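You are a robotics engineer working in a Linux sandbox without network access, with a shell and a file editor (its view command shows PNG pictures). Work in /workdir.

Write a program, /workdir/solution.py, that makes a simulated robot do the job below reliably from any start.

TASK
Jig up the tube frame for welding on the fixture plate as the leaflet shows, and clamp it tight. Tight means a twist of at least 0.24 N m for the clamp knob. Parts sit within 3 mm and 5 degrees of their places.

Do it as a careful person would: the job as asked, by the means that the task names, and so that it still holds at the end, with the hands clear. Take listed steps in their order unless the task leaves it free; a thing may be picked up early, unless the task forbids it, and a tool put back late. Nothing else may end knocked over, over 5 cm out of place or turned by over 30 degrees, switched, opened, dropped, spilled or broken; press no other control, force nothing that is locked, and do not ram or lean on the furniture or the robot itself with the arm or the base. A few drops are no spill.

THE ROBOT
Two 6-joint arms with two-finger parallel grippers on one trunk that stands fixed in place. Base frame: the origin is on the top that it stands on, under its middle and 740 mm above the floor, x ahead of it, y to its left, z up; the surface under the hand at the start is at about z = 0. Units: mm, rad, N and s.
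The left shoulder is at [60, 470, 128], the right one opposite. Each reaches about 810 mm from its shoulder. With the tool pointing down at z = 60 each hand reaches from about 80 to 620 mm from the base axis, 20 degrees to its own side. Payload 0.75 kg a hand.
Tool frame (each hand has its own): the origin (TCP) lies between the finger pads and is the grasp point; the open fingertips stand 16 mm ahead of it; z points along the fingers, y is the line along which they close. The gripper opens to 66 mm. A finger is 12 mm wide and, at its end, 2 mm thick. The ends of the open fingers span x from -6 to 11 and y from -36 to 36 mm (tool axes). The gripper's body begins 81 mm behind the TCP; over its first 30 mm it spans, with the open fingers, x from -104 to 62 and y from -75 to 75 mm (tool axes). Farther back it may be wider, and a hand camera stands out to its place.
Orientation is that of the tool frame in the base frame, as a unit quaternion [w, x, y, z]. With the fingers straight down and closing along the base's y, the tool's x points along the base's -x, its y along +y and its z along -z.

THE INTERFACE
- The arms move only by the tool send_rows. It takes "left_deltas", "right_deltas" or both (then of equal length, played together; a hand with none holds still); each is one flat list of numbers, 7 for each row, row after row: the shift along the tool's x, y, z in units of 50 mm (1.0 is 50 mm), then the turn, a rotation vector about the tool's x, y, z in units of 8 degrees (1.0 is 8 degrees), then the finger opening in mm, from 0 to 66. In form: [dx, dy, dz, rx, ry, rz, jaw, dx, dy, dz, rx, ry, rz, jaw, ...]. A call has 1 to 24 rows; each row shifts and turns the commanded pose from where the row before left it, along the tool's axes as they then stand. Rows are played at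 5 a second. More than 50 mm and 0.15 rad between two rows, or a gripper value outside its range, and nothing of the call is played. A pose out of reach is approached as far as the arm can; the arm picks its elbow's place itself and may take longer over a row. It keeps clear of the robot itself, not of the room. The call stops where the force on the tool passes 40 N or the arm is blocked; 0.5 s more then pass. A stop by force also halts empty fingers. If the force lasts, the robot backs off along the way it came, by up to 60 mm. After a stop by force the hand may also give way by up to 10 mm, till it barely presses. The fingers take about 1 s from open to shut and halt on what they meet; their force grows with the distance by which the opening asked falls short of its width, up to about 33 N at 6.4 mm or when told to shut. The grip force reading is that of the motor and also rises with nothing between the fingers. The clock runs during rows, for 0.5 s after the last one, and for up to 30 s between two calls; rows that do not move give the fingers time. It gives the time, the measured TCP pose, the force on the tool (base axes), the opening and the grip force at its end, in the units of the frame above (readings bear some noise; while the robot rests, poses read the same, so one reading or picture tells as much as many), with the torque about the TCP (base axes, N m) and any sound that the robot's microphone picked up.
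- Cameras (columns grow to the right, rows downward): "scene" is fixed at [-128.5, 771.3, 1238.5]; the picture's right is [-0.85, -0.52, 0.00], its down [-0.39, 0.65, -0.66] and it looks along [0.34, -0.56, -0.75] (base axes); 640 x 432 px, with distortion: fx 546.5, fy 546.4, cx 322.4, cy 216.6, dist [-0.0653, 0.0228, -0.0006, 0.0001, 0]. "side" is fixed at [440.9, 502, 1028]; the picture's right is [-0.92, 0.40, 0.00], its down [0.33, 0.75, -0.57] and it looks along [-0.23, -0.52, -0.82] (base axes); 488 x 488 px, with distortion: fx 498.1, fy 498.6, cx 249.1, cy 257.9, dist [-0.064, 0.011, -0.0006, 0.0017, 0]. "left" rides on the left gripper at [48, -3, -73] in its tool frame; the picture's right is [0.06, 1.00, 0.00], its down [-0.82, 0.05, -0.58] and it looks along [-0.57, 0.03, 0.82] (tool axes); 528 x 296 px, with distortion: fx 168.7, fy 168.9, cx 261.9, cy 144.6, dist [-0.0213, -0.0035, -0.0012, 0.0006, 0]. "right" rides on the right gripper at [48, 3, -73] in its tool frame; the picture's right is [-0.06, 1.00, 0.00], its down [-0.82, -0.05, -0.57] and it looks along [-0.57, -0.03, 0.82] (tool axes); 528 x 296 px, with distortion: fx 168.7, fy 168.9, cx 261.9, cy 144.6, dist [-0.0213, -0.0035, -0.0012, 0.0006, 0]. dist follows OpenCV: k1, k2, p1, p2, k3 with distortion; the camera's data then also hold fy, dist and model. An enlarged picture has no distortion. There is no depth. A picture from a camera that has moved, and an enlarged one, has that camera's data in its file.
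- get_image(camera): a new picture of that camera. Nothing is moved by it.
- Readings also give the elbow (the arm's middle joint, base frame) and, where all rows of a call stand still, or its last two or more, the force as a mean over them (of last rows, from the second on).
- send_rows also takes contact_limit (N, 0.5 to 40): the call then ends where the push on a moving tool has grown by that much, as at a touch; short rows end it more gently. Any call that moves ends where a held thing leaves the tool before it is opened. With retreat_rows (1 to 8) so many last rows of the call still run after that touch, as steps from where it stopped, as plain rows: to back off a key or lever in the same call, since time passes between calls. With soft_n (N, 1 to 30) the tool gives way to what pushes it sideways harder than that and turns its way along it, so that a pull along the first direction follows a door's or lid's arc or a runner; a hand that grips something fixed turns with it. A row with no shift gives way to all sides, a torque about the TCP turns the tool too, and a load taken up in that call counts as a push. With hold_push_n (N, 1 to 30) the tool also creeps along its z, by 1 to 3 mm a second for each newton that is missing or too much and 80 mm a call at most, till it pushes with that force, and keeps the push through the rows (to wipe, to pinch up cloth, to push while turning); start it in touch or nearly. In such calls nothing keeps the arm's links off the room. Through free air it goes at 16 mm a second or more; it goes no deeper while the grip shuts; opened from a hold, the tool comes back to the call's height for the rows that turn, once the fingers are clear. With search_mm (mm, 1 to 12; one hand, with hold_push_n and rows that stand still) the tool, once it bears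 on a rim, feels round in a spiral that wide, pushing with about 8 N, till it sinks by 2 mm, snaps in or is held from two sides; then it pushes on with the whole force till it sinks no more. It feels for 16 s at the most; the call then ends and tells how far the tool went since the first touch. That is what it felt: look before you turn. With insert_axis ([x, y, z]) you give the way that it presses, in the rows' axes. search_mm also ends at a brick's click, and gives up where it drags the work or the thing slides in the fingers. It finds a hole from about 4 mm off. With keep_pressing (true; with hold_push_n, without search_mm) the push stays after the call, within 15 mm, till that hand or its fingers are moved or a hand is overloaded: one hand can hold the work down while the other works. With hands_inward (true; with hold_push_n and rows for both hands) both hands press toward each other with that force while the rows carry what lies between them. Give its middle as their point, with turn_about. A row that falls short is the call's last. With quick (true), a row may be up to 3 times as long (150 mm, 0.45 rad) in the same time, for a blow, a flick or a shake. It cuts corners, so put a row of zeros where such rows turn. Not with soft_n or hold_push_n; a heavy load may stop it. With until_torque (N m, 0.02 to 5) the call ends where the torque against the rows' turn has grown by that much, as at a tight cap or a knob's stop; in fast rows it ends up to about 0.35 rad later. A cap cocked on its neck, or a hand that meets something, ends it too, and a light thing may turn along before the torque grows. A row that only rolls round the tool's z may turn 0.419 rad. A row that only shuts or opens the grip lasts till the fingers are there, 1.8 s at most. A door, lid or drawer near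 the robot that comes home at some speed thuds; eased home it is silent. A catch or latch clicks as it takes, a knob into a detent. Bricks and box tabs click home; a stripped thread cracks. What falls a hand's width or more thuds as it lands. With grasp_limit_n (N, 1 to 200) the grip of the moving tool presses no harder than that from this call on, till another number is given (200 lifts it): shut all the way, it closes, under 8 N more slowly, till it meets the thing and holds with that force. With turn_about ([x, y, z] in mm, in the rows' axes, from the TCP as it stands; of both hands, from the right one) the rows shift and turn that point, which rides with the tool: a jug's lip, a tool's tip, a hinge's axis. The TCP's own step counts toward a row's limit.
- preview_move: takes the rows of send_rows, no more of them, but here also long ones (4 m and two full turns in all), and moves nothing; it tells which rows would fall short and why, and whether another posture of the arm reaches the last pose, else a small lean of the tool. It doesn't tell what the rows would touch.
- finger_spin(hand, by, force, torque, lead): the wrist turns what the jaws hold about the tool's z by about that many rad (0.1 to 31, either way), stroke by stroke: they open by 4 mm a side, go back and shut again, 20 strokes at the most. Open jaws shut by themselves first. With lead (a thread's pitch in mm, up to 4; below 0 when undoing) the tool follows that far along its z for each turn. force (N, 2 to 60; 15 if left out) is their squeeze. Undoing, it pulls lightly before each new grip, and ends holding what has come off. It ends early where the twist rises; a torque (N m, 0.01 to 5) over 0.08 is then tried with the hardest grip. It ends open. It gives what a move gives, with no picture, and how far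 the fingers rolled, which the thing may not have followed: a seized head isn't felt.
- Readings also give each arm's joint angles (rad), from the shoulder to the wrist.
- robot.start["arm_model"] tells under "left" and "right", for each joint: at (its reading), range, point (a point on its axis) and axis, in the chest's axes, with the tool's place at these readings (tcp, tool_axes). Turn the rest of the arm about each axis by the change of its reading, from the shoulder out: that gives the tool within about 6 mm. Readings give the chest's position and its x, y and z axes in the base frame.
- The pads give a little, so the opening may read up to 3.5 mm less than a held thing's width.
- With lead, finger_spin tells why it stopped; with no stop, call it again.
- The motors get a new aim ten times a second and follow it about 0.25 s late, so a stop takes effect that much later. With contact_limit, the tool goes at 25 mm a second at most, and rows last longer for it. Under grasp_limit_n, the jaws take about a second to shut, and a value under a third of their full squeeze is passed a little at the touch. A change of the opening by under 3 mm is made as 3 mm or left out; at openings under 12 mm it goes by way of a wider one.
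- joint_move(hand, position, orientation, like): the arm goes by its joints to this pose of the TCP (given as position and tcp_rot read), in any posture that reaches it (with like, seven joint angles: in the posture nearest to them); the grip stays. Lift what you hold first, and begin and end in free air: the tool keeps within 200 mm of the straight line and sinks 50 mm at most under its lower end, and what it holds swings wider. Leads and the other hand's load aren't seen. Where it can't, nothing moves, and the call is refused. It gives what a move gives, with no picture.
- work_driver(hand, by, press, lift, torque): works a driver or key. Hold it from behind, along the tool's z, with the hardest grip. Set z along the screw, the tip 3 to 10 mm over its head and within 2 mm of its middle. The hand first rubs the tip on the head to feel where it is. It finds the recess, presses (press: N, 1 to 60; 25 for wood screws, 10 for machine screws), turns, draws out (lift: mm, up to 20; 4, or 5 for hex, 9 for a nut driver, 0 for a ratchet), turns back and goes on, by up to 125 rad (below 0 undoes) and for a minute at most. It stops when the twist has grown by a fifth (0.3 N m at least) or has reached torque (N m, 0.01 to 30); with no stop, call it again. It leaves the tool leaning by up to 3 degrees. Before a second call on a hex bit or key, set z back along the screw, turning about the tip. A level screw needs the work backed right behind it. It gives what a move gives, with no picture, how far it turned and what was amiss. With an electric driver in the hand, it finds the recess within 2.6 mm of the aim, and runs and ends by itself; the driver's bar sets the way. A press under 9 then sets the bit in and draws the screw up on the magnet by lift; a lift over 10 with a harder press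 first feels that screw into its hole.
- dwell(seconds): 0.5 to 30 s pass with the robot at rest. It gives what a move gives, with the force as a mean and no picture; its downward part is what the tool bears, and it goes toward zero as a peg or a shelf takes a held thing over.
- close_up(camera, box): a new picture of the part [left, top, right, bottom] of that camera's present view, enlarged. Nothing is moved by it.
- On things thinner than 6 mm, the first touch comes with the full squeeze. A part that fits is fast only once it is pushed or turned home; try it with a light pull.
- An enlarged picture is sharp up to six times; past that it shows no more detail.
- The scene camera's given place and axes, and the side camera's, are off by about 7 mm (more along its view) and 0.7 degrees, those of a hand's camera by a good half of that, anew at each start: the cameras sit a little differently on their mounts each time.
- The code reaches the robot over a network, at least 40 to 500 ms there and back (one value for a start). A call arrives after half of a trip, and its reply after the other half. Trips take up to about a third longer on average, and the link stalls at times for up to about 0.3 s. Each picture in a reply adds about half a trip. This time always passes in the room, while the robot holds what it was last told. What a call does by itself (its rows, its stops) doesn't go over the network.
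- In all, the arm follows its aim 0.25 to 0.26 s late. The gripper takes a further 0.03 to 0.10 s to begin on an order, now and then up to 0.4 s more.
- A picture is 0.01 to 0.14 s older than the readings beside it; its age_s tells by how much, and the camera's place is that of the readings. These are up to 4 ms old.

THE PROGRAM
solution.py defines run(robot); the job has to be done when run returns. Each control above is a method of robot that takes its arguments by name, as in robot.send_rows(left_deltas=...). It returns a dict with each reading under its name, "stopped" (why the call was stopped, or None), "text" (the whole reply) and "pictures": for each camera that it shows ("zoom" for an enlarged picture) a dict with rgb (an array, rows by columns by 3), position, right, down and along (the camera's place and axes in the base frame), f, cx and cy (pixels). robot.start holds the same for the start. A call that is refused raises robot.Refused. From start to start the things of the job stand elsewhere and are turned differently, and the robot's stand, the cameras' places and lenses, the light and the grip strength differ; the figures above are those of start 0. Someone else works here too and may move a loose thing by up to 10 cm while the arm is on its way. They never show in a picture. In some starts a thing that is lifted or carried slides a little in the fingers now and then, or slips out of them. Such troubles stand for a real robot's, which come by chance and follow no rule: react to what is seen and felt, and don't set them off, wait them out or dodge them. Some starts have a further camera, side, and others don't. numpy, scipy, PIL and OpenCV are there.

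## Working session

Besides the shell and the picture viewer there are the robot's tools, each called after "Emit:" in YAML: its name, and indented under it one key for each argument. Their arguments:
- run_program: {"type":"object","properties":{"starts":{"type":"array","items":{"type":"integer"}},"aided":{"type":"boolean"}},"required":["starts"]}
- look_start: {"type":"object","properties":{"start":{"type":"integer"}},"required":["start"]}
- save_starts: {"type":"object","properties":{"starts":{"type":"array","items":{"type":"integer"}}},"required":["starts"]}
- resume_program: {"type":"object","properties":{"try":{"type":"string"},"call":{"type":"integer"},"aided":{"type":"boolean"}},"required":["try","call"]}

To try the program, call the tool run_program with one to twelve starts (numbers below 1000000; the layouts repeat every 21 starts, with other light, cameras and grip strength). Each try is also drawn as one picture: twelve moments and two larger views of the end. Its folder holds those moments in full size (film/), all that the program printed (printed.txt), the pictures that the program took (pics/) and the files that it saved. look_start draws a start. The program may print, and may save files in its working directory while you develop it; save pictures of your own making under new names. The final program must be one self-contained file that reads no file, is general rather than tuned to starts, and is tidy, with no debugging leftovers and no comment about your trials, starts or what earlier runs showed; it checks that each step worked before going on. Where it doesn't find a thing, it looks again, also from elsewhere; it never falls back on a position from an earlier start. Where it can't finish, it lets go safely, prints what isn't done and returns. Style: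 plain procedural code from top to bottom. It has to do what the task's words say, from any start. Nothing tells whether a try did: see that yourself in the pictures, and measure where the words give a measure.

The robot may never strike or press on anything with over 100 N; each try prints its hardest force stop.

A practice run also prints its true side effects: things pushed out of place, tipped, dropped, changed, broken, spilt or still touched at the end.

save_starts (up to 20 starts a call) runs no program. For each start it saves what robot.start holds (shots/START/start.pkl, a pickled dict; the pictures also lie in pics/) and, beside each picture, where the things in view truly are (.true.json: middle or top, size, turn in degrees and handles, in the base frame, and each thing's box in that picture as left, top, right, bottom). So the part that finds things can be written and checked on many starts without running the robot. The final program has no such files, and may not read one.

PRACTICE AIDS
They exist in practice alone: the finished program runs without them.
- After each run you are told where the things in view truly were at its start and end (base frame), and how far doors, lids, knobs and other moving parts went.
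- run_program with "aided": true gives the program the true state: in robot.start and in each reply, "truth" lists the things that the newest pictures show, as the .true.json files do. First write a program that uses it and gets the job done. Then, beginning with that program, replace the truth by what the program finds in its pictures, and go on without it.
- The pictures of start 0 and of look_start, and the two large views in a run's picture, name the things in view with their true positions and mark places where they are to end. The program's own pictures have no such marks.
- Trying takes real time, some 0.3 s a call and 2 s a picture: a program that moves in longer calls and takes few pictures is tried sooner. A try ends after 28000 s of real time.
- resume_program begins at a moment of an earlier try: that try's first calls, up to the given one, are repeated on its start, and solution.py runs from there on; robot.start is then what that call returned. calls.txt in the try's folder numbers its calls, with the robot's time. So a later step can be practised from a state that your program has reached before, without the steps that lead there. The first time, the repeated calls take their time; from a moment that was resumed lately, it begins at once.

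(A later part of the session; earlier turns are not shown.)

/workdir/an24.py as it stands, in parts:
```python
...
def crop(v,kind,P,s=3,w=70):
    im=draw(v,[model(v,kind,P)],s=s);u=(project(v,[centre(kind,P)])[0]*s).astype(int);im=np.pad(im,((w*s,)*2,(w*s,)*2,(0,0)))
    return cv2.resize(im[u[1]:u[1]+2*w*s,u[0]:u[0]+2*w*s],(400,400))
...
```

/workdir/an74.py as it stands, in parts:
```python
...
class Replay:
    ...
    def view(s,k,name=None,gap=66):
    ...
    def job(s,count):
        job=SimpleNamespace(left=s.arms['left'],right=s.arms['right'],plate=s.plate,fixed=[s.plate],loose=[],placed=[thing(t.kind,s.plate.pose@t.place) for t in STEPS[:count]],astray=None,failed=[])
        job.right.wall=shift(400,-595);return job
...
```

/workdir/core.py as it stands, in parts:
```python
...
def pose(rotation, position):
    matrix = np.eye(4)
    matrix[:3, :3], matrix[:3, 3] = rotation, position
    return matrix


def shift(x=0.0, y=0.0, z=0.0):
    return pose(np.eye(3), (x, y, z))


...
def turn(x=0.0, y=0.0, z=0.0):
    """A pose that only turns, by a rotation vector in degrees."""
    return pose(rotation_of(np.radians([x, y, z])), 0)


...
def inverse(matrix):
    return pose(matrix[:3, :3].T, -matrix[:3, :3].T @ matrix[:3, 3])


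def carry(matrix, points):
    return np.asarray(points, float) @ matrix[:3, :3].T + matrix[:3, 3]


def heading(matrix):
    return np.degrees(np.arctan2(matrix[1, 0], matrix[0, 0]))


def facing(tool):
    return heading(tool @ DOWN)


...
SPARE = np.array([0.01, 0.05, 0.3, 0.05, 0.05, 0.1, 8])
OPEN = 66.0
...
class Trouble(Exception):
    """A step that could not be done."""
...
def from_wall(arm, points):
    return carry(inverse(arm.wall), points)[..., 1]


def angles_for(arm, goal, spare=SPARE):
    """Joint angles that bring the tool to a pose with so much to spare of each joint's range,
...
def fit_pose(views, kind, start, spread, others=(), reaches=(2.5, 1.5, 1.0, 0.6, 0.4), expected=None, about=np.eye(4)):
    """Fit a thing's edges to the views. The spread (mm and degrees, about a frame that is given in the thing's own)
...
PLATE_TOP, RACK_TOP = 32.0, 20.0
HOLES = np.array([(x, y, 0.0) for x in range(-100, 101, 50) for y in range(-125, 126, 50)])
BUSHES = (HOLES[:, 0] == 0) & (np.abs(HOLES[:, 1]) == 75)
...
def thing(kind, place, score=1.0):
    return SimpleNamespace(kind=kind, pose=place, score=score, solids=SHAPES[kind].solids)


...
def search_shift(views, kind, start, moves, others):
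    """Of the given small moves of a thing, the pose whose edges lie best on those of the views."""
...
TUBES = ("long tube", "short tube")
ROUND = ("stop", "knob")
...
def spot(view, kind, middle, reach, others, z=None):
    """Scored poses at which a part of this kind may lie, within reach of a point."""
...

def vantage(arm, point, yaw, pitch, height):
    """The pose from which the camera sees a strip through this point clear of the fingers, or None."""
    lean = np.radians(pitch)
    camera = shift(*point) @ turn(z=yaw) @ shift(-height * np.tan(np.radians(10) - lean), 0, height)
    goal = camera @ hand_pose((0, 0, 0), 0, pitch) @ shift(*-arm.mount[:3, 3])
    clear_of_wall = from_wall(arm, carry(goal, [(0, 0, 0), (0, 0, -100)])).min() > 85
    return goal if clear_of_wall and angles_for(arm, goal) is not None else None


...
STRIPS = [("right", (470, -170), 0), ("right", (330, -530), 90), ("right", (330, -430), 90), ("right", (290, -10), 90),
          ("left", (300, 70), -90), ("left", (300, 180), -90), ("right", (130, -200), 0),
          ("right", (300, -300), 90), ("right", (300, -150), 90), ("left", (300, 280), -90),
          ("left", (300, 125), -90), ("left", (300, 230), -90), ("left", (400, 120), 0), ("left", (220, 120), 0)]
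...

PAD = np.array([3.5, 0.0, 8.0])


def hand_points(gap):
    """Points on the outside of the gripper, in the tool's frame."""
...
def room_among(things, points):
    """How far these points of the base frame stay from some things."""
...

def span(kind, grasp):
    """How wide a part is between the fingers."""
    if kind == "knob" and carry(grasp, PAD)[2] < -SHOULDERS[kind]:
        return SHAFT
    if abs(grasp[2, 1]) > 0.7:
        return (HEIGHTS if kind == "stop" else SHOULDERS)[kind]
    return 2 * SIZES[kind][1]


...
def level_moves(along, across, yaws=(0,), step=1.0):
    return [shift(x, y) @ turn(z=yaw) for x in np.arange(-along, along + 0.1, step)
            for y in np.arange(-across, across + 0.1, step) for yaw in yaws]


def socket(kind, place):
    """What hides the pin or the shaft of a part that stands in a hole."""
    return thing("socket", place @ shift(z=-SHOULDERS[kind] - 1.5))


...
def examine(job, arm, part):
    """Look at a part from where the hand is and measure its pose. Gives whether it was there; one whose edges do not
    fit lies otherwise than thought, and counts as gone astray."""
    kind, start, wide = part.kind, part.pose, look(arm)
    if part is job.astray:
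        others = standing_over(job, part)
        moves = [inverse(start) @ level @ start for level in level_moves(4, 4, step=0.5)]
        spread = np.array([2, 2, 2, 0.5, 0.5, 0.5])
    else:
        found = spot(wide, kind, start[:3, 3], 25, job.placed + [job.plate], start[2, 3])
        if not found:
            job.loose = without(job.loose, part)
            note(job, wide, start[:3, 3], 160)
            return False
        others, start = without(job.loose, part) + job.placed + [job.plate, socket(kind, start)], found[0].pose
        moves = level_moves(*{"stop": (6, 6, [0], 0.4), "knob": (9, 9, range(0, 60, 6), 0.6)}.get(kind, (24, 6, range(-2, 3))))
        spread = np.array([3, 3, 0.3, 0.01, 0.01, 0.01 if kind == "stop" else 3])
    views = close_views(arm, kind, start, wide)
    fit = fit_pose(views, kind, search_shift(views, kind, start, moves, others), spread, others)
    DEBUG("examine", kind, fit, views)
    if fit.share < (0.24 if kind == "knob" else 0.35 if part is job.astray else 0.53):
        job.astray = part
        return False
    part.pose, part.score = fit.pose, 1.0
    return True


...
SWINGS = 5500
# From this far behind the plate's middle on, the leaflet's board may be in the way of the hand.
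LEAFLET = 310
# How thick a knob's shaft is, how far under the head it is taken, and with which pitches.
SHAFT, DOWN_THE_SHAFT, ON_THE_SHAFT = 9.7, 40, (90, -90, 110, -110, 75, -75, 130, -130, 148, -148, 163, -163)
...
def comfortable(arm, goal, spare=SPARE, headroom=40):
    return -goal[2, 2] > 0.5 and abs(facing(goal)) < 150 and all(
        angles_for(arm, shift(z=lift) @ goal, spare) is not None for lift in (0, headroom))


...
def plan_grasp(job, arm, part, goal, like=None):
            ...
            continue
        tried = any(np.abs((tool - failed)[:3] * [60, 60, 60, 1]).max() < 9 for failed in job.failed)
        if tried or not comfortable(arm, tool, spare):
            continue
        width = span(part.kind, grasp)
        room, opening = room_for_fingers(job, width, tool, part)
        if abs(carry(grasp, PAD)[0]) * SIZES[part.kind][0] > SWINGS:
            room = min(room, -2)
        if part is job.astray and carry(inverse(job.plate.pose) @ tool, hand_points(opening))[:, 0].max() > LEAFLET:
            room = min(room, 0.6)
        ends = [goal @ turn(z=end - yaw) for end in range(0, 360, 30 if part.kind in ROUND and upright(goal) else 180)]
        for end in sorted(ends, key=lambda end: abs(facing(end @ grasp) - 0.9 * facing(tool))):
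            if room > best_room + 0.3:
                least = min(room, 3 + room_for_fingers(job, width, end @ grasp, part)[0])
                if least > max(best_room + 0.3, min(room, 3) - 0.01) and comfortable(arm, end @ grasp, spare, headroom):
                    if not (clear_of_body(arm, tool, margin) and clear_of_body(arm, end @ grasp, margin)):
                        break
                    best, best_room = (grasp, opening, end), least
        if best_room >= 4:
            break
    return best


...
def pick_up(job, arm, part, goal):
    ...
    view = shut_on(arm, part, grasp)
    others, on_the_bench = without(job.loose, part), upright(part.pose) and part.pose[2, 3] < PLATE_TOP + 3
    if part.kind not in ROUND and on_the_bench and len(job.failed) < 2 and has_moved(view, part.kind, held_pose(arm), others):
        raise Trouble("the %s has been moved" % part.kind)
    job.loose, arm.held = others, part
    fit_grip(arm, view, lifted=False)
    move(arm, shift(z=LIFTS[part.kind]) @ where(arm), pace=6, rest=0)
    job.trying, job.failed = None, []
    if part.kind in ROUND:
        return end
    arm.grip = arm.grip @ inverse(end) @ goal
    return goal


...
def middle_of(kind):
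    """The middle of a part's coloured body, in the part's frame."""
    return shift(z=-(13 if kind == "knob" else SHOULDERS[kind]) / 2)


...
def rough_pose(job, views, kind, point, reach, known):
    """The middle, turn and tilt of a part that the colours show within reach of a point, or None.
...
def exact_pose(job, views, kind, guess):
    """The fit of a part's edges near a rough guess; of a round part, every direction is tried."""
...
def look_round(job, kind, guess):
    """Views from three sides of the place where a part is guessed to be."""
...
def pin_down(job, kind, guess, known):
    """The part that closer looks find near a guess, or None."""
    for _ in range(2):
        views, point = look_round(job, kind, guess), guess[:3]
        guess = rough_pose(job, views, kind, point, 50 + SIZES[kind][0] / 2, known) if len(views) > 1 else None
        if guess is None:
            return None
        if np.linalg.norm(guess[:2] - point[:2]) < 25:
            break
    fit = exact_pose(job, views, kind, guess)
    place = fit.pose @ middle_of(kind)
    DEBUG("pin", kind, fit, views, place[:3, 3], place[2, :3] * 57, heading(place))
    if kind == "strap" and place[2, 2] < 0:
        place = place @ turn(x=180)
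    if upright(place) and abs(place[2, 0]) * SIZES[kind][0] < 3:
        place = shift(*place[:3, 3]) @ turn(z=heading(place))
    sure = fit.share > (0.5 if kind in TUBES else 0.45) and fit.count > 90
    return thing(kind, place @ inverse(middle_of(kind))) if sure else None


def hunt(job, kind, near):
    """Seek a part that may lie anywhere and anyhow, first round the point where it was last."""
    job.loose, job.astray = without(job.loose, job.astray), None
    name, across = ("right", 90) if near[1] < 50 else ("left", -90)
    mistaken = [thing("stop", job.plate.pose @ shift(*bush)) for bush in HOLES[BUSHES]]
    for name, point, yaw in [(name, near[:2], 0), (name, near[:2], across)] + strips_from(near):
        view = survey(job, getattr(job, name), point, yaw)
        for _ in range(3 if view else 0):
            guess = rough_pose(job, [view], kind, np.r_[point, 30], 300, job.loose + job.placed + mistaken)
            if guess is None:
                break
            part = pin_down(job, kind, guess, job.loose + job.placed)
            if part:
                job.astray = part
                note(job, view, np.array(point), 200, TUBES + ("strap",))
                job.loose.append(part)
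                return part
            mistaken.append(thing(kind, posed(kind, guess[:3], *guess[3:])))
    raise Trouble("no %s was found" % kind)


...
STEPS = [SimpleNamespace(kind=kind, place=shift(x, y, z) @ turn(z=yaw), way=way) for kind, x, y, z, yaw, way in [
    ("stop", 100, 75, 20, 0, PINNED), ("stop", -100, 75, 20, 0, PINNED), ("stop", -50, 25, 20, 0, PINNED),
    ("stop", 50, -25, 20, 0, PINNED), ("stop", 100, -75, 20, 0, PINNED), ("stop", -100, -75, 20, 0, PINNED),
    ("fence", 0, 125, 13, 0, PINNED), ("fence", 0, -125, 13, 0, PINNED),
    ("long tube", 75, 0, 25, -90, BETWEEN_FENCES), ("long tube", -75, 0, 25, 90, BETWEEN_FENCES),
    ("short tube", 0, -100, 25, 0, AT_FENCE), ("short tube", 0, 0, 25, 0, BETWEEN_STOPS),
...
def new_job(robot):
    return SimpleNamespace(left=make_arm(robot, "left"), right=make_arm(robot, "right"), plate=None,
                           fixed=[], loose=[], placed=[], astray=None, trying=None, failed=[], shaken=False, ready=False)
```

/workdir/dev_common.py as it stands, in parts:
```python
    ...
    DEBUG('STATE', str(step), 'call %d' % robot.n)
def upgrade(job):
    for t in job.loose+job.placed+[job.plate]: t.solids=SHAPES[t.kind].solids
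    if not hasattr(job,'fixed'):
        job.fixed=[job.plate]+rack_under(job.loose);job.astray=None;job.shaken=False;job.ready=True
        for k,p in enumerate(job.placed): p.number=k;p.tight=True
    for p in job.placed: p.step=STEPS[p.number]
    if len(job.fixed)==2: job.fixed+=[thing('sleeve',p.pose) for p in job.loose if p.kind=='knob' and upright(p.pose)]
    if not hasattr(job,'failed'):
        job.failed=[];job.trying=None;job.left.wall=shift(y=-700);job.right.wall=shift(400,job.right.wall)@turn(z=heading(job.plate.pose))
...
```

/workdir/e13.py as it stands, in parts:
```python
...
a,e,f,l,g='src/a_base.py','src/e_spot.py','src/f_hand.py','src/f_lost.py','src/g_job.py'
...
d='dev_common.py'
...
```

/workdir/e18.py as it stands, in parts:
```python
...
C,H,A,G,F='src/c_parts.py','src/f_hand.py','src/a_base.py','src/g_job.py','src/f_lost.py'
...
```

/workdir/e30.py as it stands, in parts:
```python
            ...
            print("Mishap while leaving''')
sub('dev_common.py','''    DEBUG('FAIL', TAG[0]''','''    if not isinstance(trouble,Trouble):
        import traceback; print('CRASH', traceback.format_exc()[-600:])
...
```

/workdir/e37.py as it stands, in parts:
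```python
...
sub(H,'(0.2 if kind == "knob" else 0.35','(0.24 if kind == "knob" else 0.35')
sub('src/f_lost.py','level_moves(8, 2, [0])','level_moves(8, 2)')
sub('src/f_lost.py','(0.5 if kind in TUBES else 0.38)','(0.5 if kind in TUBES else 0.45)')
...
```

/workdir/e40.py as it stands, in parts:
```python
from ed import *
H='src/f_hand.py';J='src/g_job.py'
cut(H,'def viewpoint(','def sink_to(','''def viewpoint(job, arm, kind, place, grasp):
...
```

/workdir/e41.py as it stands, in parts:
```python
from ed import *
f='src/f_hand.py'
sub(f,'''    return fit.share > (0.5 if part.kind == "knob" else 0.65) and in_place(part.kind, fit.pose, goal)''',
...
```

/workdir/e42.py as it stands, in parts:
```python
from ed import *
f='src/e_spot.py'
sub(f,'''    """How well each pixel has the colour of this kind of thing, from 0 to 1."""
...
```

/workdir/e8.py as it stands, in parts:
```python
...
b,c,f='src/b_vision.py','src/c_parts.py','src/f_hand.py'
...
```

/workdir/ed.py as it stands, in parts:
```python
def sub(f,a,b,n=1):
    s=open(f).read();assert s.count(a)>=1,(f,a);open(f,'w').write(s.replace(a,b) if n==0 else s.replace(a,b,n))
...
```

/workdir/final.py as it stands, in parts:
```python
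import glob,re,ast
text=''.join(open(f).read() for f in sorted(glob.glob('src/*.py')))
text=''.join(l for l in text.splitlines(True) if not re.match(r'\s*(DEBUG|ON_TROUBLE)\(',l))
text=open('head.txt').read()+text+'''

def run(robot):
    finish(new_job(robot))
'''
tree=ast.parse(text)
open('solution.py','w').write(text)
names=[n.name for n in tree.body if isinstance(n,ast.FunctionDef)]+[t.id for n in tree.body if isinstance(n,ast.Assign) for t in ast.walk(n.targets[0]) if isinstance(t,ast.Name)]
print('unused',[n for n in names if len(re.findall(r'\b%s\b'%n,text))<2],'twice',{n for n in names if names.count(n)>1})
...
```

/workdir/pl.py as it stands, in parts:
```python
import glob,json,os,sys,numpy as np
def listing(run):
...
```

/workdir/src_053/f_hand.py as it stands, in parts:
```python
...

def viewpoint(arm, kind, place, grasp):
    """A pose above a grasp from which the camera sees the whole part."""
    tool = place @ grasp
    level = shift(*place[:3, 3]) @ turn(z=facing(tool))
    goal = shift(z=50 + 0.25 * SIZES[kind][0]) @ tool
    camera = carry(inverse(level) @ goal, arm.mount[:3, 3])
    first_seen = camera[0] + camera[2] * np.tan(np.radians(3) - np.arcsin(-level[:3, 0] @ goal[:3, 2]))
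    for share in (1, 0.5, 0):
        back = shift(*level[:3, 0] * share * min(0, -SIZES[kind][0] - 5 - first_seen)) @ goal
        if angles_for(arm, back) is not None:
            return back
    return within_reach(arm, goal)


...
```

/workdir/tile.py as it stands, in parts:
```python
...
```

```bash
cd /workdir && cat > e43.py <<'EOF'
from ed import *
f='src/f_hand.py'
sub(f,'''# From this far behind the plate's middle on, the leaflet's board may be in the way of the hand.
LEAFLET = 310
''','')
sub(f,'''carry(inverse(job.plate.pose) @ tool, hand_points(opening))[:, 0].max() > LEAFLET:''','''from_leaflet(job, tool) < 0:''')
sub(f,'''PAD = np.array([3.5, 0.0, 8.0])
''','''PAD = np.array([3.5, 0.0, 8.0])
# The face of the leaflet's board, which leans back behind the plate.
LEAFLET = shift(222, 0, -PLATE_TOP) @ turn(y=32)
''')
sub(f,'''def span(kind, grasp):''','''def from_leaflet(job, tool):
    """How far the open hand stays in front of the leaflet."""
    return -carry(inverse(job.plate.pose @ LEAFLET) @ tool, hand_points(OPEN))[:, 0].max()


def span(kind, grasp):''')
sub(f,'vantage(arm,','vantage(job, arm,')
sub('src/f_lost.py','vantage(arm,','vantage(job, arm,')
f='src/e_spot.py'
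sub(f,'def vantage(arm,','def vantage(job, arm,')
sub(f,'''    clear_of_wall = from_wall(arm, carry(goal, [(0, 0, 0), (0, 0, -100)])).min() > 85
    return goal if clear_of_wall and angles_for''','''    clear = from_wall(arm, carry(goal, [(0, 0, 0), (0, 0, -100)])).min() > 85 and from_leaflet(job, goal) > 20
    return goal if clear and angles_for''')
f='src/f_lost.py'
sub(f,'''    sure = fit.share > (0.5 if kind in TUBES else 0.45) and fit.count > 90
    return thing(kind, place @ inverse(middle_of(kind))) if sure else None''','''    sure = fit.share > (0.5 if kind in TUBES else 0.45) and fit.count > 90
    possible = room_among(job.placed + [job.plate], [place[:3, 3]]) > 1
    return thing(kind, place @ inverse(middle_of(kind))) if sure and possible else None''')
sub(f,'''    """Seek a part that may lie anywhere and anyhow, first round the point where it was last."""
''','''    """Seek a part that may lie anywhere and anyhow, first round the point where it was last.
    A find that could not be taken is passed over once, in case it was a false one."""
''')
sub(f,'''    mistaken = [thing("stop", job.plate.pose @ shift(*bush)) for bush in HOLES[BUSHES]]
''','''    mistaken, job.doubtful = job.doubtful + [thing("stop", job.plate.pose @ shift(*bush)) for bush in HOLES[BUSHES]], []
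''')
f='src/g_job.py'
sub(f,'''    job.astray = part
    raise Trouble("there is no way''','''    job.astray, job.doubtful = part, [part]
    raise Trouble("there is no way''')
sub(f,'''plate=None,
                           fixed=[], loose=[], placed=[], astray=None, trying=None, failed=[], shaken=False, ready=False)''',
'''plate=None, fixed=[], loose=[],
                           placed=[], astray=None, doubtful=[], trying=None, failed=[], shaken=False, ready=False)''')
sub('dev_common.py',"def upgrade(job):\n","def upgrade(job):\n    job.doubtful=getattr(job,'doubtful',[])\n")
EOF
python3 e43.py; cat src/*.py > core.py; cat > an78.py <<'EOF'
from an74 import *
R=Replay('058_start60');job=R.job(11);kind='short tube';known=job.placed
for name,p,yaw in STRIPS:
    arm=getattr(job,name);g=[(pi,h,round(from_leaflet(job,G))) for pi,h in itertools.product((10,0,-10,-20),(270,210)) for G in [vantage(job,arm,(*p,0),yaw,pi,h)] if G is not None]
    print(name,p,g[:1],end='; ')
print()
import core
core.take_turn=lambda *a:None;core.look_at=lambda arm,p:SimpleNamespace(pose=arm.G@arm.mount)
def tr(job,arm,G,j): arm.G=G;print('(%d,%d,%d|%d)'%(*G[:3,3],from_leaflet(job,G)),end=' ')
core.travel=tr
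for k,g in (('short tube',(512,68,12,0,0)),('short tube',(512,68,12,80,0)),('strap',(497,-243,5,88,0)),('strap',(510,-40,5,-88,0)),('stop',(492,-415,31,0,90)),('stop',(505,-200,12,90,90)),('short tube',(580,-250,40,90,0)),('knob',(470,-520,30,40,70))):
    print(k,g,end=' ');look_round(job,k,np.array(g,float));print()
for pt,ks in (((155,109,12),(610,613,615)),((210,200,12),(617,619,621))):
    views=[R.view(k,'left') for k in ks];g=rough_pose(job,views,kind,np.array(pt,float),81,known);fit=exact_pose(job,views,kind,g);print(g,fit.share,fit.count,fit.pose[:3,3],heading(fit.pose))
EOF
python3 an78.py
```

```text
right (470, -170) [(0, 270, 113)]; right (330, -530) [(10, 270, 225)]; right (330, -430) [(10, 270, 226)]; right (290, -10) [(0, 270, 265)]; left (300, 70) [(10, 270, 252)]; left (300, 180) [(10, 270, 253)]; right (130, -200) [(10, 270, 345)]; right (300, -300) [(10, 270, 252)]; right (300, -150) [(10, 270, 252)]; left (300, 280) [(10, 270, 253)]; left (300, 125) [(10, 270, 252)]; left (300, 230) [(10, 270, 253)]; left (400, 120) [(10, 270, 119)]; left (220, 120) [(10, 270, 271)]; 
short tube (512, 68, 12, 0, 0) (509,129,139|51) (419,90,147|131) (444,102,166|118) 
short tube (512, 68, 12, 80, 0) (490,145,166|101) (509,129,139|51) (419,90,147|131) 
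strap (497, -243, 5, 88, 0) (462,-174,167|128) (457,-314,167|131) (516,-336,148|35) 
strap (510, -40, 5, -88, 0) (475,-113,167|117) (507,-104,139|51) (417,-62,148|132) 
stop (492, -415, 31, 0, 90) (467,-347,167|124) (467,-487,167|124) (517,-327,148|35) 
stop (505, -200, 12, 90, 90) (471,-132,167|121) (471,-272,167|121) (528,-292,148|26) 
short tube (580, -250, 40, 90, 0) (559,-182,167|46) (559,-322,167|46) 
knob (470, -520, 30, 40, 70) (445,-452,167|143) (495,-432,148|54) (553,-482,148|22) 
[162.53 109.32  15.1    6.76   5.67] 0.6666666666666666 212 [159.67 109.73  22.11] 5.833775384455258
[216.94 200.14  12.81  10.97   5.22] 0.6257309941520468 214 [212.1  199.99  21.65] 11.681991142671674
```

```bash
cd /workdir && for s in 57 54 58; do echo; echo == $s; python3 - <<EOF
c=[l.split() for l in open('runs/058_start$s/calls.txt')]
print('joint_move:',[(x[0],int(float(x[1]))) for x in c if x[3]=='joint_move'])
print('gaps:',[(b[0],int(float(b[1])),int(float(b[1])-float(a[1]))) for a,b in zip(c,c[1:]) if float(b[1])-float(a[1])>11])
EOF
done
```

```text
== 57
joint_move: [('1', 0), ('2', 1), ('50', 94), ('75', 127), ('102', 157), ('127', 189), ('152', 221), ('177', 251), ('201', 281), ('228', 317), ('256', 351), ('284', 390), ('315', 437), ('361', 508), ('406', 575), ('455', 643), ('481', 678), ('505', 715), ('580', 839), ('581', 840), ('601', 862), ('602', 863), ('617', 892), ('698', 1070), ('700', 1072), ('701', 1073), ('702', 1074)]
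gaps: [('627', 943, 35)]

== 54
joint_move: [('1', 0), ('2', 1), ('50', 92), ('77', 128), ('101', 157), ('125', 186), ('149', 214), ('174', 243), ('198', 272), ('226', 307), ('254', 337), ('282', 374), ('313', 420), ('360', 488), ('407', 553), ('416', 567), ('418', 569), ('419', 570), ('420', 571), ('496', 683), ('520', 714), ('543', 743), ('619', 878), ('620', 879), ('696', 1010), ('698', 1013), ('699', 1013), ('700', 1014)]
gaps: [('435', 603, 13)]

== 58
joint_move: [('1', 1), ('2', 2), ('50', 118), ('77', 168), ('104', 214), ('130', 259), ('155', 301), ('179', 341), ('204', 385), ('229', 430), ('254', 473), ('285', 526), ('313', 580), ('365', 707), ('366', 708), ('367', 709), ('368', 710), ('413', 805), ('452', 885), ('469', 915), ('515', 1002), ('537', 1040), ('566', 1096), ('638', 1258), ('639', 1260), ('713', 1428), ('715', 1431), ('716', 1432), ('717', 1434)]
gaps: [('377', 743, 14)]
```

```bash
cd /workdir; python3 pl.py 058_start57 838 975; echo; sed -n 582,604p runs/058_start57/calls.txt | tr '\n' ';'; echo; python3 pl.py 058_start54 552 625
```

```text
 590 849 [ 278 -474  161] 642_right 643_zoom 
 598 856 [ 265 -478  109] 650_zoom 
 612 889 [ 197 -267  214] 665_zoom 
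 613 889 [ 197 -268  214] 666_zoom 
 615 891 [ 222 -294  192] 668_zoom 669_zoom 
 620 899 [223  36 197] 673_right 
 622 903 [199 -57 215] 675_zoom 
 624 904 [180  34 220] 677_zoom 
 626 908 [279 -61 220] 679_zoom 
 628 943 [232  36 159] 682_right 
 629 943 [232  36 158] 683_zoom 
 635 951 [232  33  94] 689_zoom 
 640 965 [ 227 -224  179] 694_zoom 695_zoom 
582 840.7 s preview_move;583 840.9 s preview_move;584 841.1 s preview_move;585 841.3 s preview_move;586 841.4 s preview_move;587 841.7 s preview_move;588 847.4 s send_rows;589 849.4 s send_rows;590 849.5 s get_image;591 849.9 s close_up;592 850.8 s preview_move;593 851.0 s preview_move;594 851.9 s send_rows;595 853.4 s send_rows;596 855.2 s send_rows;597 856.4 s send_rows;598 856.5 s close_up;599 859.2 s send_rows;600 862.0 s send_rows;601 862.8 s joint_move;602 863.7 s joint_move;603 870.7 s send_rows;604 875.3 s send_rows;

 405 552 [ 232 -203  192] 450_zoom 451_zoom 
 410 560 [241 209 162] 455_left 456_zoom 
 422 573 [310 220 275] 468_left 
 424 577 [511 356 264] 470_zoom 
 426 579 [439 240 267] 472_zoom 
 428 581 [423 303 262] 474_zoom 
 430 585 [260 228 252] 476_zoom 
 432 587 [343 126 244] 478_zoom 
 434 589 [174 166 246] 480_zoom 
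 437 608 [184 181 160] 484_left 485_zoom 
 444 615 [198 178  97] 491_zoom 
```

```bash
cd /workdir && p=runs/058_start57/pics; q=runs/058_start54/pics; python3 tile.py v/a.png 3 0.8 $p/642_right.png $p/650_zoom.png $p/673_right.png $q/455_left.png $q/468_left.png $q/484_left.png; sed -n 410,421p runs/058_start54/calls.txt | tr '\n' ';'; cat > an79.py <<'EOF'
from an74 import *
R=Replay('058_start57');job=R.job(16);arm=job.right
v=R.view(650);tool=v.pose@inverse(v.mount);print(tool[:3,3],facing(tool),np.degrees(np.arccos(-tool[2,2])),v.angles,R.plate.pose[:3,3])
for w in (-595,-590,-585):
  arm.wall=shift(400,w)
  print(w,[(z,angles_for(arm,shift(z=z)@tool,0) is not None) for z in (0,25,50,68,90,120)])
print([angles_for(arm,shift(z=z)@tool,-np.inf) for z in (0,50,68,100)])
EOF
python3 an79.py
```

```text
410 560.1 s get_image;411 560.3 s close_up;412 561.5 s send_rows;413 563.1 s send_rows;414 564.5 s send_rows;415 566.2 s send_rows;416 567.0 s joint_move;417 568.8 s send_rows;418 569.5 s joint_move;419 570.3 s joint_move;420 571.1 s joint_move;421 573.0 s send_rows;[ 190.73 -520.97   79.47] -144.94356714104086 35.177238328562154 [ 0.06 -0.21  2.48 -0.34  1.38  2.71] [ 288.46 -196.06   32.  ]
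-595 [(0, True), (25, True), (50, True), (68, True), (90, True), (120, True)]
-590 [(0, True), (25, True), (50, True), (68, True), (90, True), (120, True)]
-585 [(0, True), (25, True), (50, True), (68, True), (90, True), (120, True)]
[array([ 0.06, -0.21,  2.48, -0.34,  1.38,  2.71]), array([ 0.06, -0.32,  2.38, -0.34,  1.59,  2.64]), array([ 0.06, -0.35,  2.34, -0.34,  1.65,  2.62]), array([ 0.06, -0.39,  2.26, -0.35,  1.77,  2.58])]
```

View /workdir/v/a.png

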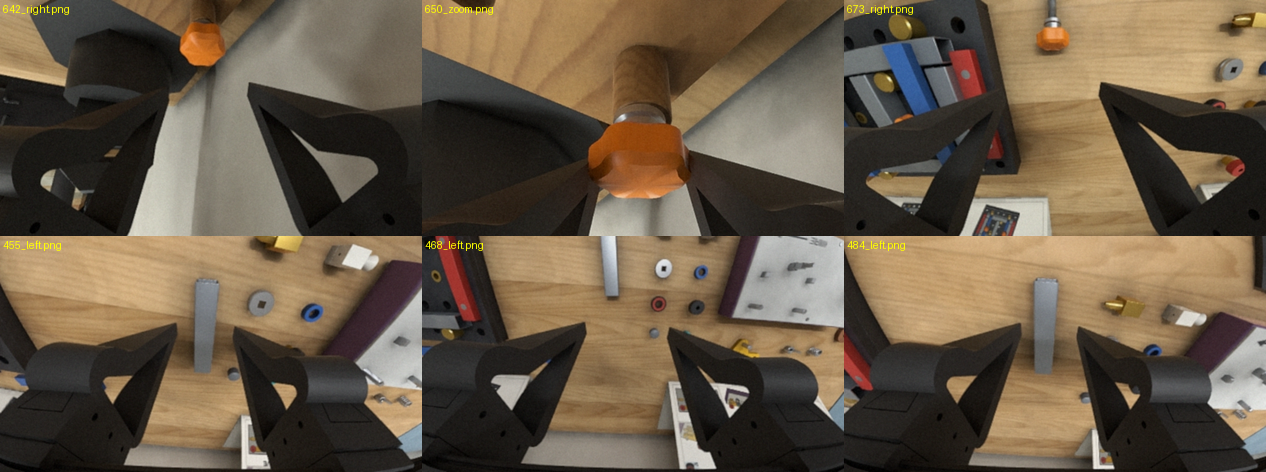

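```bash
cd /workdir && cat > an80.py <<'EOF'
from an74 import *
import core
R=Replay('058_start57');job=R.job(16);arm=job.right;core.clear_of_body=lambda *a:True
wide=R.view(642,gap=55);zoom=R.view(643,gap=55)
part=spot(wide,'knob',np.array([190,-521.]),25,[job.plate])[0];o=[socket('knob',part.pose)]
f=fit_pose([zoom],'knob',search_shift([zoom],'knob',part.pose,level_moves(9,9,range(0,60,6),.6),o),np.array([3,3,.3,.01,.01,3]),o);print('examine',f.share,heading(f.pose),f.pose[:3,3])
v=R.view(650,gap=33);tool=v.pose@inverse(v.mount)
s=search_shift([v],'knob',f.pose,[m@turn(z=k) for k in range(-30,30,2) for m in level_moves(2,2)],o);g=fit_pose([v],'knob',s,np.array([2,2,1,.3,.3,.3]),o);print('in hand',g.share,heading(g.pose))
goal=job.plate.pose@STEPS[16].place;grasp=inverse(f.pose)@tool
for yaw in range(-170,-109,10):
    T=shift(*goal[:3,3])@turn(z=yaw-facing(tool))@shift(*-f.pose[:3,3])@tool
    print(yaw,[angles_for(arm,shift(z=z)@T,0) is not None for z in (0,47,65)],comfortable(arm,T,SPARE/3,68),angles_for(arm,shift(z=47)@T,-np.inf))
EOF
python3 an80.py
```

```text
examine 0.7322834645669292 55.649415203871655 [ 192.3  -521.31   75.02]
in hand 0.7572815533980582 53.72414961434617
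-170 [False, False, False] False [0.57 0.21 1.68 0.2  1.77 3.51]
-160 [False, False, False] False [0.62 0.23 1.66 0.13 1.81 3.39]
-150 [False, False, False] False [0.66 0.25 1.64 0.05 1.83 3.27]
-140 [False, False, False] False [ 0.71  0.25  1.63 -0.02  1.84  3.14]
-130 [False, False, False] False [ 0.76  0.25  1.64 -0.1   1.83  3.01]
-120 [True, True, True] True [ 0.81  0.24  1.65 -0.18  1.81  2.89]
-110 [True, True, True] True [ 0.85  0.22  1.68 -0.25  1.78  2.76]
```

```bash
cd /workdir && cat > e44.py <<'EOF'
from ed import *
f='src/f_hand.py'
sub(f,'comfortable(arm, end @ grasp, spare, headroom)','comfortable(arm, end @ grasp, headroom=headroom)')
sub(f,'''    if part.kind in ROUND:
        return end
''','''    if part.kind in ROUND:
        return end @ turn(z=heading(grasp @ arm.grip))
''')
EOF
python3 e44.py; cat src/*.py > core.py; diff <(cat src_058/*.py) core.py; sed -i 's/viewpoint(arm,/viewpoint(job,arm,/g' t8.py; time python3 t8.py
```

```text
738,739c738,743
<     """How well each pixel has the colour of this kind of thing, from 0 to 1."""
<     red, green, blue = np.moveaxis(np.log(colours + 0.002) - white, -1, 0)
---
>     """How well each pixel has the colour of this kind of thing, from 0 to 1.
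>     Where bright steel has burnt out a channel, that channel is taken to be as strong as the strongest."""
>     levels = np.log(colours + 0.002) - white
>     if kind in TUBES:
>         levels = np.where(colours > 0.9, levels.max(-1, keepdims=True), levels)
>     red, green, blue = np.moveaxis(levels, -1, 0)
880c884
< def vantage(arm, point, yaw, pitch, height):
---
> def vantage(job, arm, point, yaw, pitch, height):
885,886c889,890
<     clear_of_wall = from_wall(arm, carry(goal, [(0, 0, 0), (0, 0, -100)])).min() > 85
<     return goal if clear_of_wall and angles_for(arm, goal) is not None else None
---
>     clear = from_wall(arm, carry(goal, [(0, 0, 0), (0, 0, -100)])).min() > 85 and from_leaflet(job, goal) > 20
>     return goal if clear and angles_for(arm, goal) is not None else None
898a903,904
> # The face of the leaflet's board, which leans back behind the plate.
> LEAFLET = shift(222, 0, -PLATE_TOP) @ turn(y=32)
933a940,944
> def from_leaflet(job, tool):
>     """How far the open hand stays in front of the leaflet."""
>     return -carry(inverse(job.plate.pose @ LEAFLET) @ tool, hand_points(OPEN))[:, 0].max()
> 
> 
987c998
<         goal = vantage(arm, (*point, 0), yaw, pitch, height)
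---
>         goal = vantage(job, arm, (*point, 0), yaw, pitch, height)
1094,1095d1104
< # From this far behind the plate's middle on, the leaflet's board may be in the way of the hand.
< LEAFLET = 310
1167c1176
<         if part is job.astray and carry(inverse(job.plate.pose) @ tool, hand_points(opening))[:, 0].max() > LEAFLET:
---
>         if part is job.astray and from_leaflet(job, tool) < 0:
1173c1182
<                 if least > max(best_room + 0.3, min(room, 3) - 0.01) and comfortable(arm, end @ grasp, spare, headroom):
---
>                 if least > max(best_room + 0.3, min(room, 3) - 0.01) and comfortable(arm, end @ grasp, headroom=headroom):
1269c1278
<         return end
---
>         return end @ turn(z=heading(grasp @ arm.grip))
1655c1664
<         goal = vantage(arm, carry(shift(*point) @ turn(z=yaw), [0, aside, 0]), yaw, pitch, max(225 - point[2], 170))
---
>         goal = vantage(job, arm, carry(shift(*point) @ turn(z=yaw), [0, aside, 0]), yaw, pitch, max(225 - point[2], 170))
1680c1689,1690
<     return thing(kind, place @ inverse(middle_of(kind))) if sure else None
---
>     possible = room_among(job.placed + [job.plate], [place[:3, 3]]) > 1
>     return thing(kind, place @ inverse(middle_of(kind))) if sure and possible else None
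1684c1694,1695
<     """Seek a part that may lie anywhere and anyhow, first round the point where it was last."""
---
>     """Seek a part that may lie anywhere and anyhow, first round the point where it was last.
>     A find that could not be taken is passed over once, in case it was a false one."""
1687c1698
<     mistaken = [thing("stop", job.plate.pose @ shift(*bush)) for bush in HOLES[BUSHES]]
---
>     mistaken, job.doubtful = job.doubtful + [thing("stop", job.plate.pose @ shift(*bush)) for bush in HOLES[BUSHES]], []
1844c1855
<     job.astray = part
---
>     job.astray, job.doubtful = part, [part]
1953,1954c1964,1965
<     return SimpleNamespace(left=make_arm(robot, "left"), right=make_arm(robot, "right"), plate=None,
<                            fixed=[], loose=[], placed=[], astray=None, trying=None, failed=[], shaken=False, ready=False)
---
>     return SimpleNamespace(left=make_arm(robot, "left"), right=make_arm(robot, "right"), plate=None, fixed=[], loose=[],
>                            placed=[], astray=None, doubtful=[], trying=None, failed=[], shaken=False, ready=False)
10 90/0 90/0 90/0 90/0 90/0 90/0 -3/0 -3/0 75/0 -81/20 -90/35
11 90/0 90/0 90/0 90/0 90/0 90/12 0/0 0/0 -84/0 90/0 -90/35 -90/35
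12 90/0 90/0 90/0 90/0 90/0 90/0 3/0 0/0 -84/20 93/0 -90/35 -90/35
13 90/0 90/0 90/0 90/0 90/0 90/0 9/0 9/0 -78/0 96/0 -90/35 -90/35
7 90/0 90/0 90/0 90/0 90/0 90/0 3/0 0/0 -84/20 84/0 -90/35 -90/35
9 90/0 90/0 90/0 90/0 90/12 90/12 0/0 0/0 -90/0 87/0 -90/35 -90/35
16 90/0 90/0 90/0 90/0 90/0 90/0 6/0 6/0 -87/20 87/0 -90/35 -90/35
17 90/0 90/0 90/0 90/0 90/0 90/0 3/0 3/0 90/0 96/0 -90/35 -90/35
18 90/0 90/0 90/0 90/0 90/12 90/12 -3/0 0/0 -90/20 81/0 -90/35 -90/35
19 90/0 90/0 90/0 90/0 90/0 90/12 3/0 0/0 -87/20 90/0 -90/35 -90/35
0 90/0 90/0 90/0 90/0 90/12 90/12 0/0 0/0 -78/20 81/0 -90/35 -90/35
1 90/0 90/0 90/0 90/0 90/0 90/0 9/0 9/0 -81/20 96/0 -90/35 -90/35
2 90/0 90/0 90/0 90/0 90/0 90/0 0/0 0/0 -84/20 84/0 -90/35 -90/35
4 90/0 90/0 90/0 90/0 90/12 90/12 3/0 6/0 -90/20 84/0 -90/35 -90/35
14 90/0 90/0 90/0 90/0 90/12 90/12 0/0 3/0 -81/0 78/0 -90/35 -90/35
15 90/0 90/0 90/0 90/0 90/12 90/12 -3/0 -3/0 99/0 90/0 -90/35 -120/35
20 90/0 90/0 90/0 90/0 90/0 90/0 -3/0 -3/0 -90/20 93/0 -90/35 -90/35
3 90/0 90/0 90/0 90/0 90/0 90/0 3/0 3/0 -93/20 87/0 -90/35 -120/35
5 90/0 90/0 90/0 90/0 90/12 90/12 0/0 3/0 81/0 -90/35 -90/35
6 90/0 90/0 90/0 90/0 90/20 90/20 0/0 3/0 93/20 102/0 -90/35 -90/35
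8 90/0 90/0 90/0 90/0 90/12 90/12 -3/0 -3/0 99/0 96/0 -90/35 -90/35
real	0m25.161s
user	0m25.078s
sys	0m0.202s
```

```bash
cd /workdir; cat > ends.py <<'EOF'
import sys,glob
from PIL import Image,ImageDraw
runs=sorted(glob.glob('runs/%s_start*'%sys.argv[1]),key=lambda r:int(r.split('start')[1]))
S=Image.new('RGB',(4*320,((len(runs)+3)//4)*260));d=ImageDraw.Draw(S)
for k,r in enumerate(runs):
    im=Image.open(sorted(glob.glob(r+'/film/*.png'))[-1]).convert('RGB')
    S.paste(im.crop((200,50,480,278)).resize((320,260),Image.LANCZOS),(k%4*320,k//4*260));d.text((k%4*320+4,k//4*260+4),r.split('_')[1],fill=(255,0,0))
S.save('v/a.png')
EOF
python3 ends.py 058; python3 final.py
```

```text
unused ['run'] twice set()
1960 lines; longer than 130: []
```

View /workdir/v/a.png

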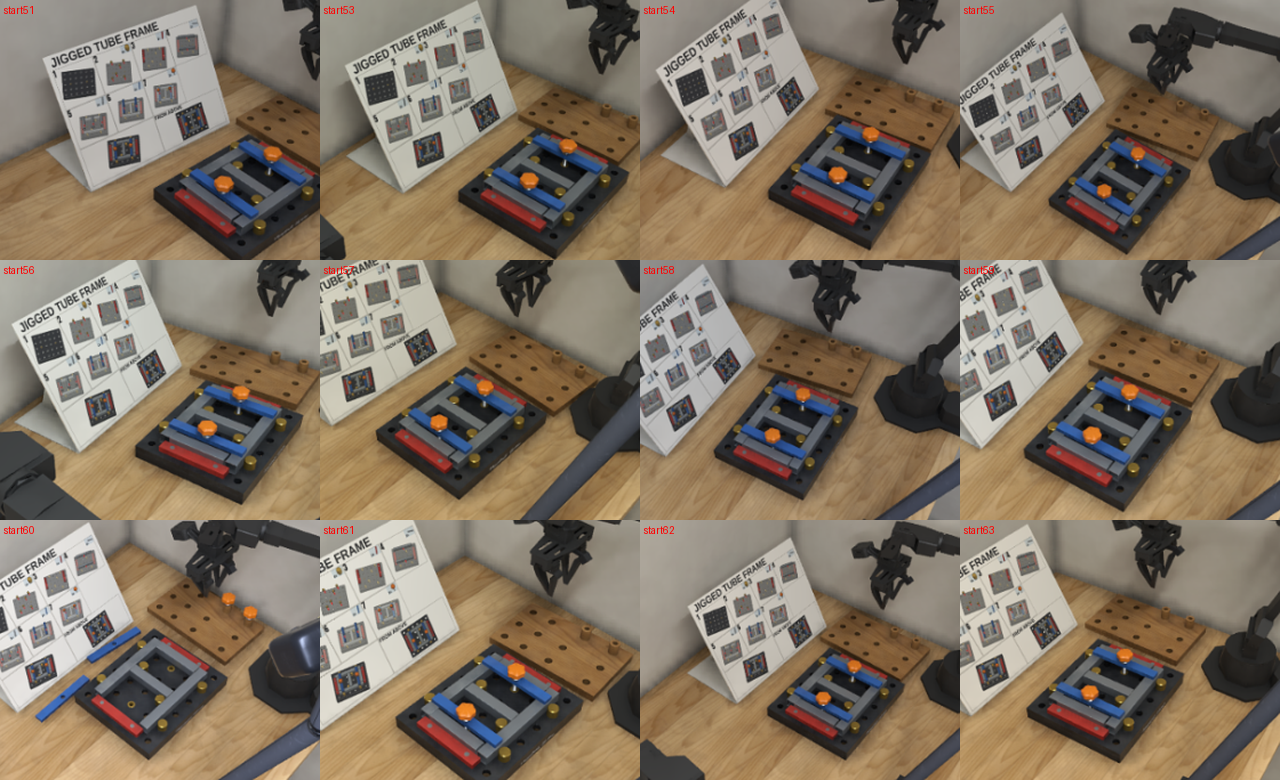

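Emit:
save_starts:
  starts: [1000,1001,1002,1003,1004,1005,1006,1007,1008,1009,1010,1011,1012,1013,1014,1015,1016,1017,1018,1019]

```text
shots/1000: start.pkl, pics/000_scene.true.json, pics/000_right.true.json, pics/000_left.true.json, pics/000_side.true.json
shots/1001: start.pkl, pics/000_scene.true.json, pics/000_right.true.json, pics/000_left.true.json, pics/000_side.true.json
shots/1002: start.pkl, pics/000_scene.true.json, pics/000_right.true.json, pics/000_left.true.json, pics/000_side.true.json
shots/1003: start.pkl, pics/000_scene.true.json, pics/000_right.true.json, pics/000_left.true.json, pics/000_side.true.json
shots/1004: start.pkl, pics/000_scene.true.json, pics/000_right.true.json, pics/000_left.true.json, pics/000_side.true.json
shots/1005: start.pkl, pics/000_scene.true.json, pics/000_right.true.json, pics/000_left.true.json, pics/000_side.true.json
shots/1006: start.pkl, pics/000_scene.true.json, pics/000_right.true.json, pics/000_left.true.json, pics/000_side.true.json
shots/1007: start.pkl, pics/000_scene.true.json, pics/000_right.true.json, pics/000_left.true.json, pics/000_side.true.json
shots/1008: start.pkl, pics/000_scene.true.json, pics/000_right.true.json, pics/000_left.true.json, pics/000_side.true.json
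shots/1009: start.pkl, pics/000_scene.true.json, pics/000_right.true.json, pics/000_left.true.json, pics/000_side.true.json
shots/1010: start.pkl, pics/000_scene.true.json, pics/000_right.true.json, pics/000_left.true.json, pics/000_side.true.json
shots/1011: start.pkl, pics/000_scene.true.json, pics/000_right.true.json, pics/000_left.true.json, pics/000_side.true.json
shots/1012: start.pkl, pics/000_scene.true.json, pics/000_right.true.json, pics/000_left.true.json, pics/000_side.true.json
shots/1013: start.pkl, pics/000_scene.true.json, pics/000_right.true.json, pics/000_left.true.json, pics/000_side.true.json
shots/1014: start.pkl, pics/000_scene.true.json, pics/000_right.true.json, pics/000_left.true.json, pics/000_side.true.json
shots/1015: start.pkl, pics/000_scene.true.json, pics/000_right.true.json, pics/000_left.true.json, pics/000_side.true.json
shots/1016: start.pkl, pics/000_scene.true.json, pics/000_right.true.json, pics/000_left.true.json, pics/000_side.true.json
shots/1017: start.pkl, pics/000_scene.true.json, pics/000_right.true.json, pics/000_left.true.json, pics/000_side.true.json
shots/1018: start.pkl, pics/000_scene.true.json, pics/000_right.true.json, pics/000_left.true.json, pics/000_side.true.json
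shots/1019: start.pkl, pics/000_scene.true.json, pics/000_right.true.json, pics/000_left.true.json, pics/000_side.true.json
```

Emit:
save_starts:
  starts: [1020,1021,1022,1023,1024,1025,1026,1027,1028,1029,1030,1031,1032,1033,1034,1035,1036,1037,1038,1039]

```text
shots/1020: start.pkl, pics/000_scene.true.json, pics/000_right.true.json, pics/000_left.true.json, pics/000_side.true.json
shots/1021: start.pkl, pics/000_scene.true.json, pics/000_right.true.json, pics/000_left.true.json, pics/000_side.true.json
shots/1022: start.pkl, pics/000_scene.true.json, pics/000_right.true.json, pics/000_left.true.json, pics/000_side.true.json
shots/1023: start.pkl, pics/000_scene.true.json, pics/000_right.true.json, pics/000_left.true.json, pics/000_side.true.json
shots/1024: start.pkl, pics/000_scene.true.json, pics/000_right.true.json, pics/000_left.true.json, pics/000_side.true.json
shots/1025: start.pkl, pics/000_scene.true.json, pics/000_right.true.json, pics/000_left.true.json, pics/000_side.true.json
shots/1026: start.pkl, pics/000_scene.true.json, pics/000_right.true.json, pics/000_left.true.json, pics/000_side.true.json
shots/1027: start.pkl, pics/000_scene.true.json, pics/000_right.true.json, pics/000_left.true.json, pics/000_side.true.json
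shots/1028: start.pkl, pics/000_scene.true.json, pics/000_right.true.json, pics/000_left.true.json, pics/000_side.true.json
shots/1029: start.pkl, pics/000_scene.true.json, pics/000_right.true.json, pics/000_left.true.json, pics/000_side.true.json
shots/1030: start.pkl, pics/000_scene.true.json, pics/000_right.true.json, pics/000_left.true.json, pics/000_side.true.json
shots/1031: start.pkl, pics/000_scene.true.json, pics/000_right.true.json, pics/000_left.true.json, pics/000_side.true.json
shots/1032: start.pkl, pics/000_scene.true.json, pics/000_right.true.json, pics/000_left.true.json, pics/000_side.true.json
shots/1033: start.pkl, pics/000_scene.true.json, pics/000_right.true.json, pics/000_left.true.json, pics/000_side.true.json
shots/1034: start.pkl, pics/000_scene.true.json, pics/000_right.true.json, pics/000_left.true.json, pics/000_side.true.json
shots/1035: start.pkl, pics/000_scene.true.json, pics/000_right.true.json, pics/000_left.true.json, pics/000_side.true.json
shots/1036: start.pkl, pics/000_scene.true.json, pics/000_right.true.json, pics/000_left.true.json, pics/000_side.true.json
shots/1037: start.pkl, pics/000_scene.true.json, pics/000_right.true.json, pics/000_left.true.json, pics/000_side.true.json
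shots/1038: start.pkl, pics/000_scene.true.json, pics/000_right.true.json, pics/000_left.true.json, pics/000_side.true.json
shots/1039: start.pkl, pics/000_scene.true.json, pics/000_right.true.json, pics/000_left.true.json, pics/000_side.true.json
```

Emit:
save_starts:
  starts: [1040,1041,1042,1043,1044,1045,1046,1047,1048,1049,1050,1051,1052,1053,1054,1055,1056,1057,1058,1059]

```text
shots/1040: start.pkl, pics/000_scene.true.json, pics/000_right.true.json, pics/000_left.true.json, pics/000_side.true.json
shots/1041: start.pkl, pics/000_scene.true.json, pics/000_right.true.json, pics/000_left.true.json, pics/000_side.true.json
shots/1042: start.pkl, pics/000_scene.true.json, pics/000_right.true.json, pics/000_left.true.json, pics/000_side.true.json
shots/1043: start.pkl, pics/000_scene.true.json, pics/000_right.true.json, pics/000_left.true.json, pics/000_side.true.json
shots/1044: start.pkl, pics/000_scene.true.json, pics/000_right.true.json, pics/000_left.true.json, pics/000_side.true.json
shots/1045: start.pkl, pics/000_scene.true.json, pics/000_right.true.json, pics/000_left.true.json, pics/000_side.true.json
shots/1046: start.pkl, pics/000_scene.true.json, pics/000_right.true.json, pics/000_left.true.json, pics/000_side.true.json
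shots/1047: start.pkl, pics/000_scene.true.json, pics/000_right.true.json, pics/000_left.true.json, pics/000_side.true.json
shots/1048: start.pkl, pics/000_scene.true.json, pics/000_right.true.json, pics/000_left.true.json, pics/000_side.true.json
shots/1049: start.pkl, pics/000_scene.true.json, pics/000_right.true.json, pics/000_left.true.json, pics/000_side.true.json
shots/1050: start.pkl, pics/000_scene.true.json, pics/000_right.true.json, pics/000_left.true.json, pics/000_side.true.json
shots/1051: start.pkl, pics/000_scene.true.json, pics/000_right.true.json, pics/000_left.true.json, pics/000_side.true.json
shots/1052: start.pkl, pics/000_scene.true.json, pics/000_right.true.json, pics/000_left.true.json, pics/000_side.true.json
shots/1053: start.pkl, pics/000_scene.true.json, pics/000_right.true.json, pics/000_left.true.json, pics/000_side.true.json
shots/1054: start.pkl, pics/000_scene.true.json, pics/000_right.true.json, pics/000_left.true.json, pics/000_side.true.json
shots/1055: start.pkl, pics/000_scene.true.json, pics/000_right.true.json, pics/000_left.true.json, pics/000_side.true.json
shots/1056: start.pkl, pics/000_scene.true.json, pics/000_right.true.json, pics/000_left.true.json, pics/000_side.true.json
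shots/1057: start.pkl, pics/000_scene.true.json, pics/000_right.true.json, pics/000_left.true.json, pics/000_side.true.json
shots/1058: start.pkl, pics/000_scene.true.json, pics/000_right.true.json, pics/000_left.true.json, pics/000_side.true.json
shots/1059: start.pkl, pics/000_scene.true.json, pics/000_right.true.json, pics/000_left.true.json, pics/000_side.true.json
```

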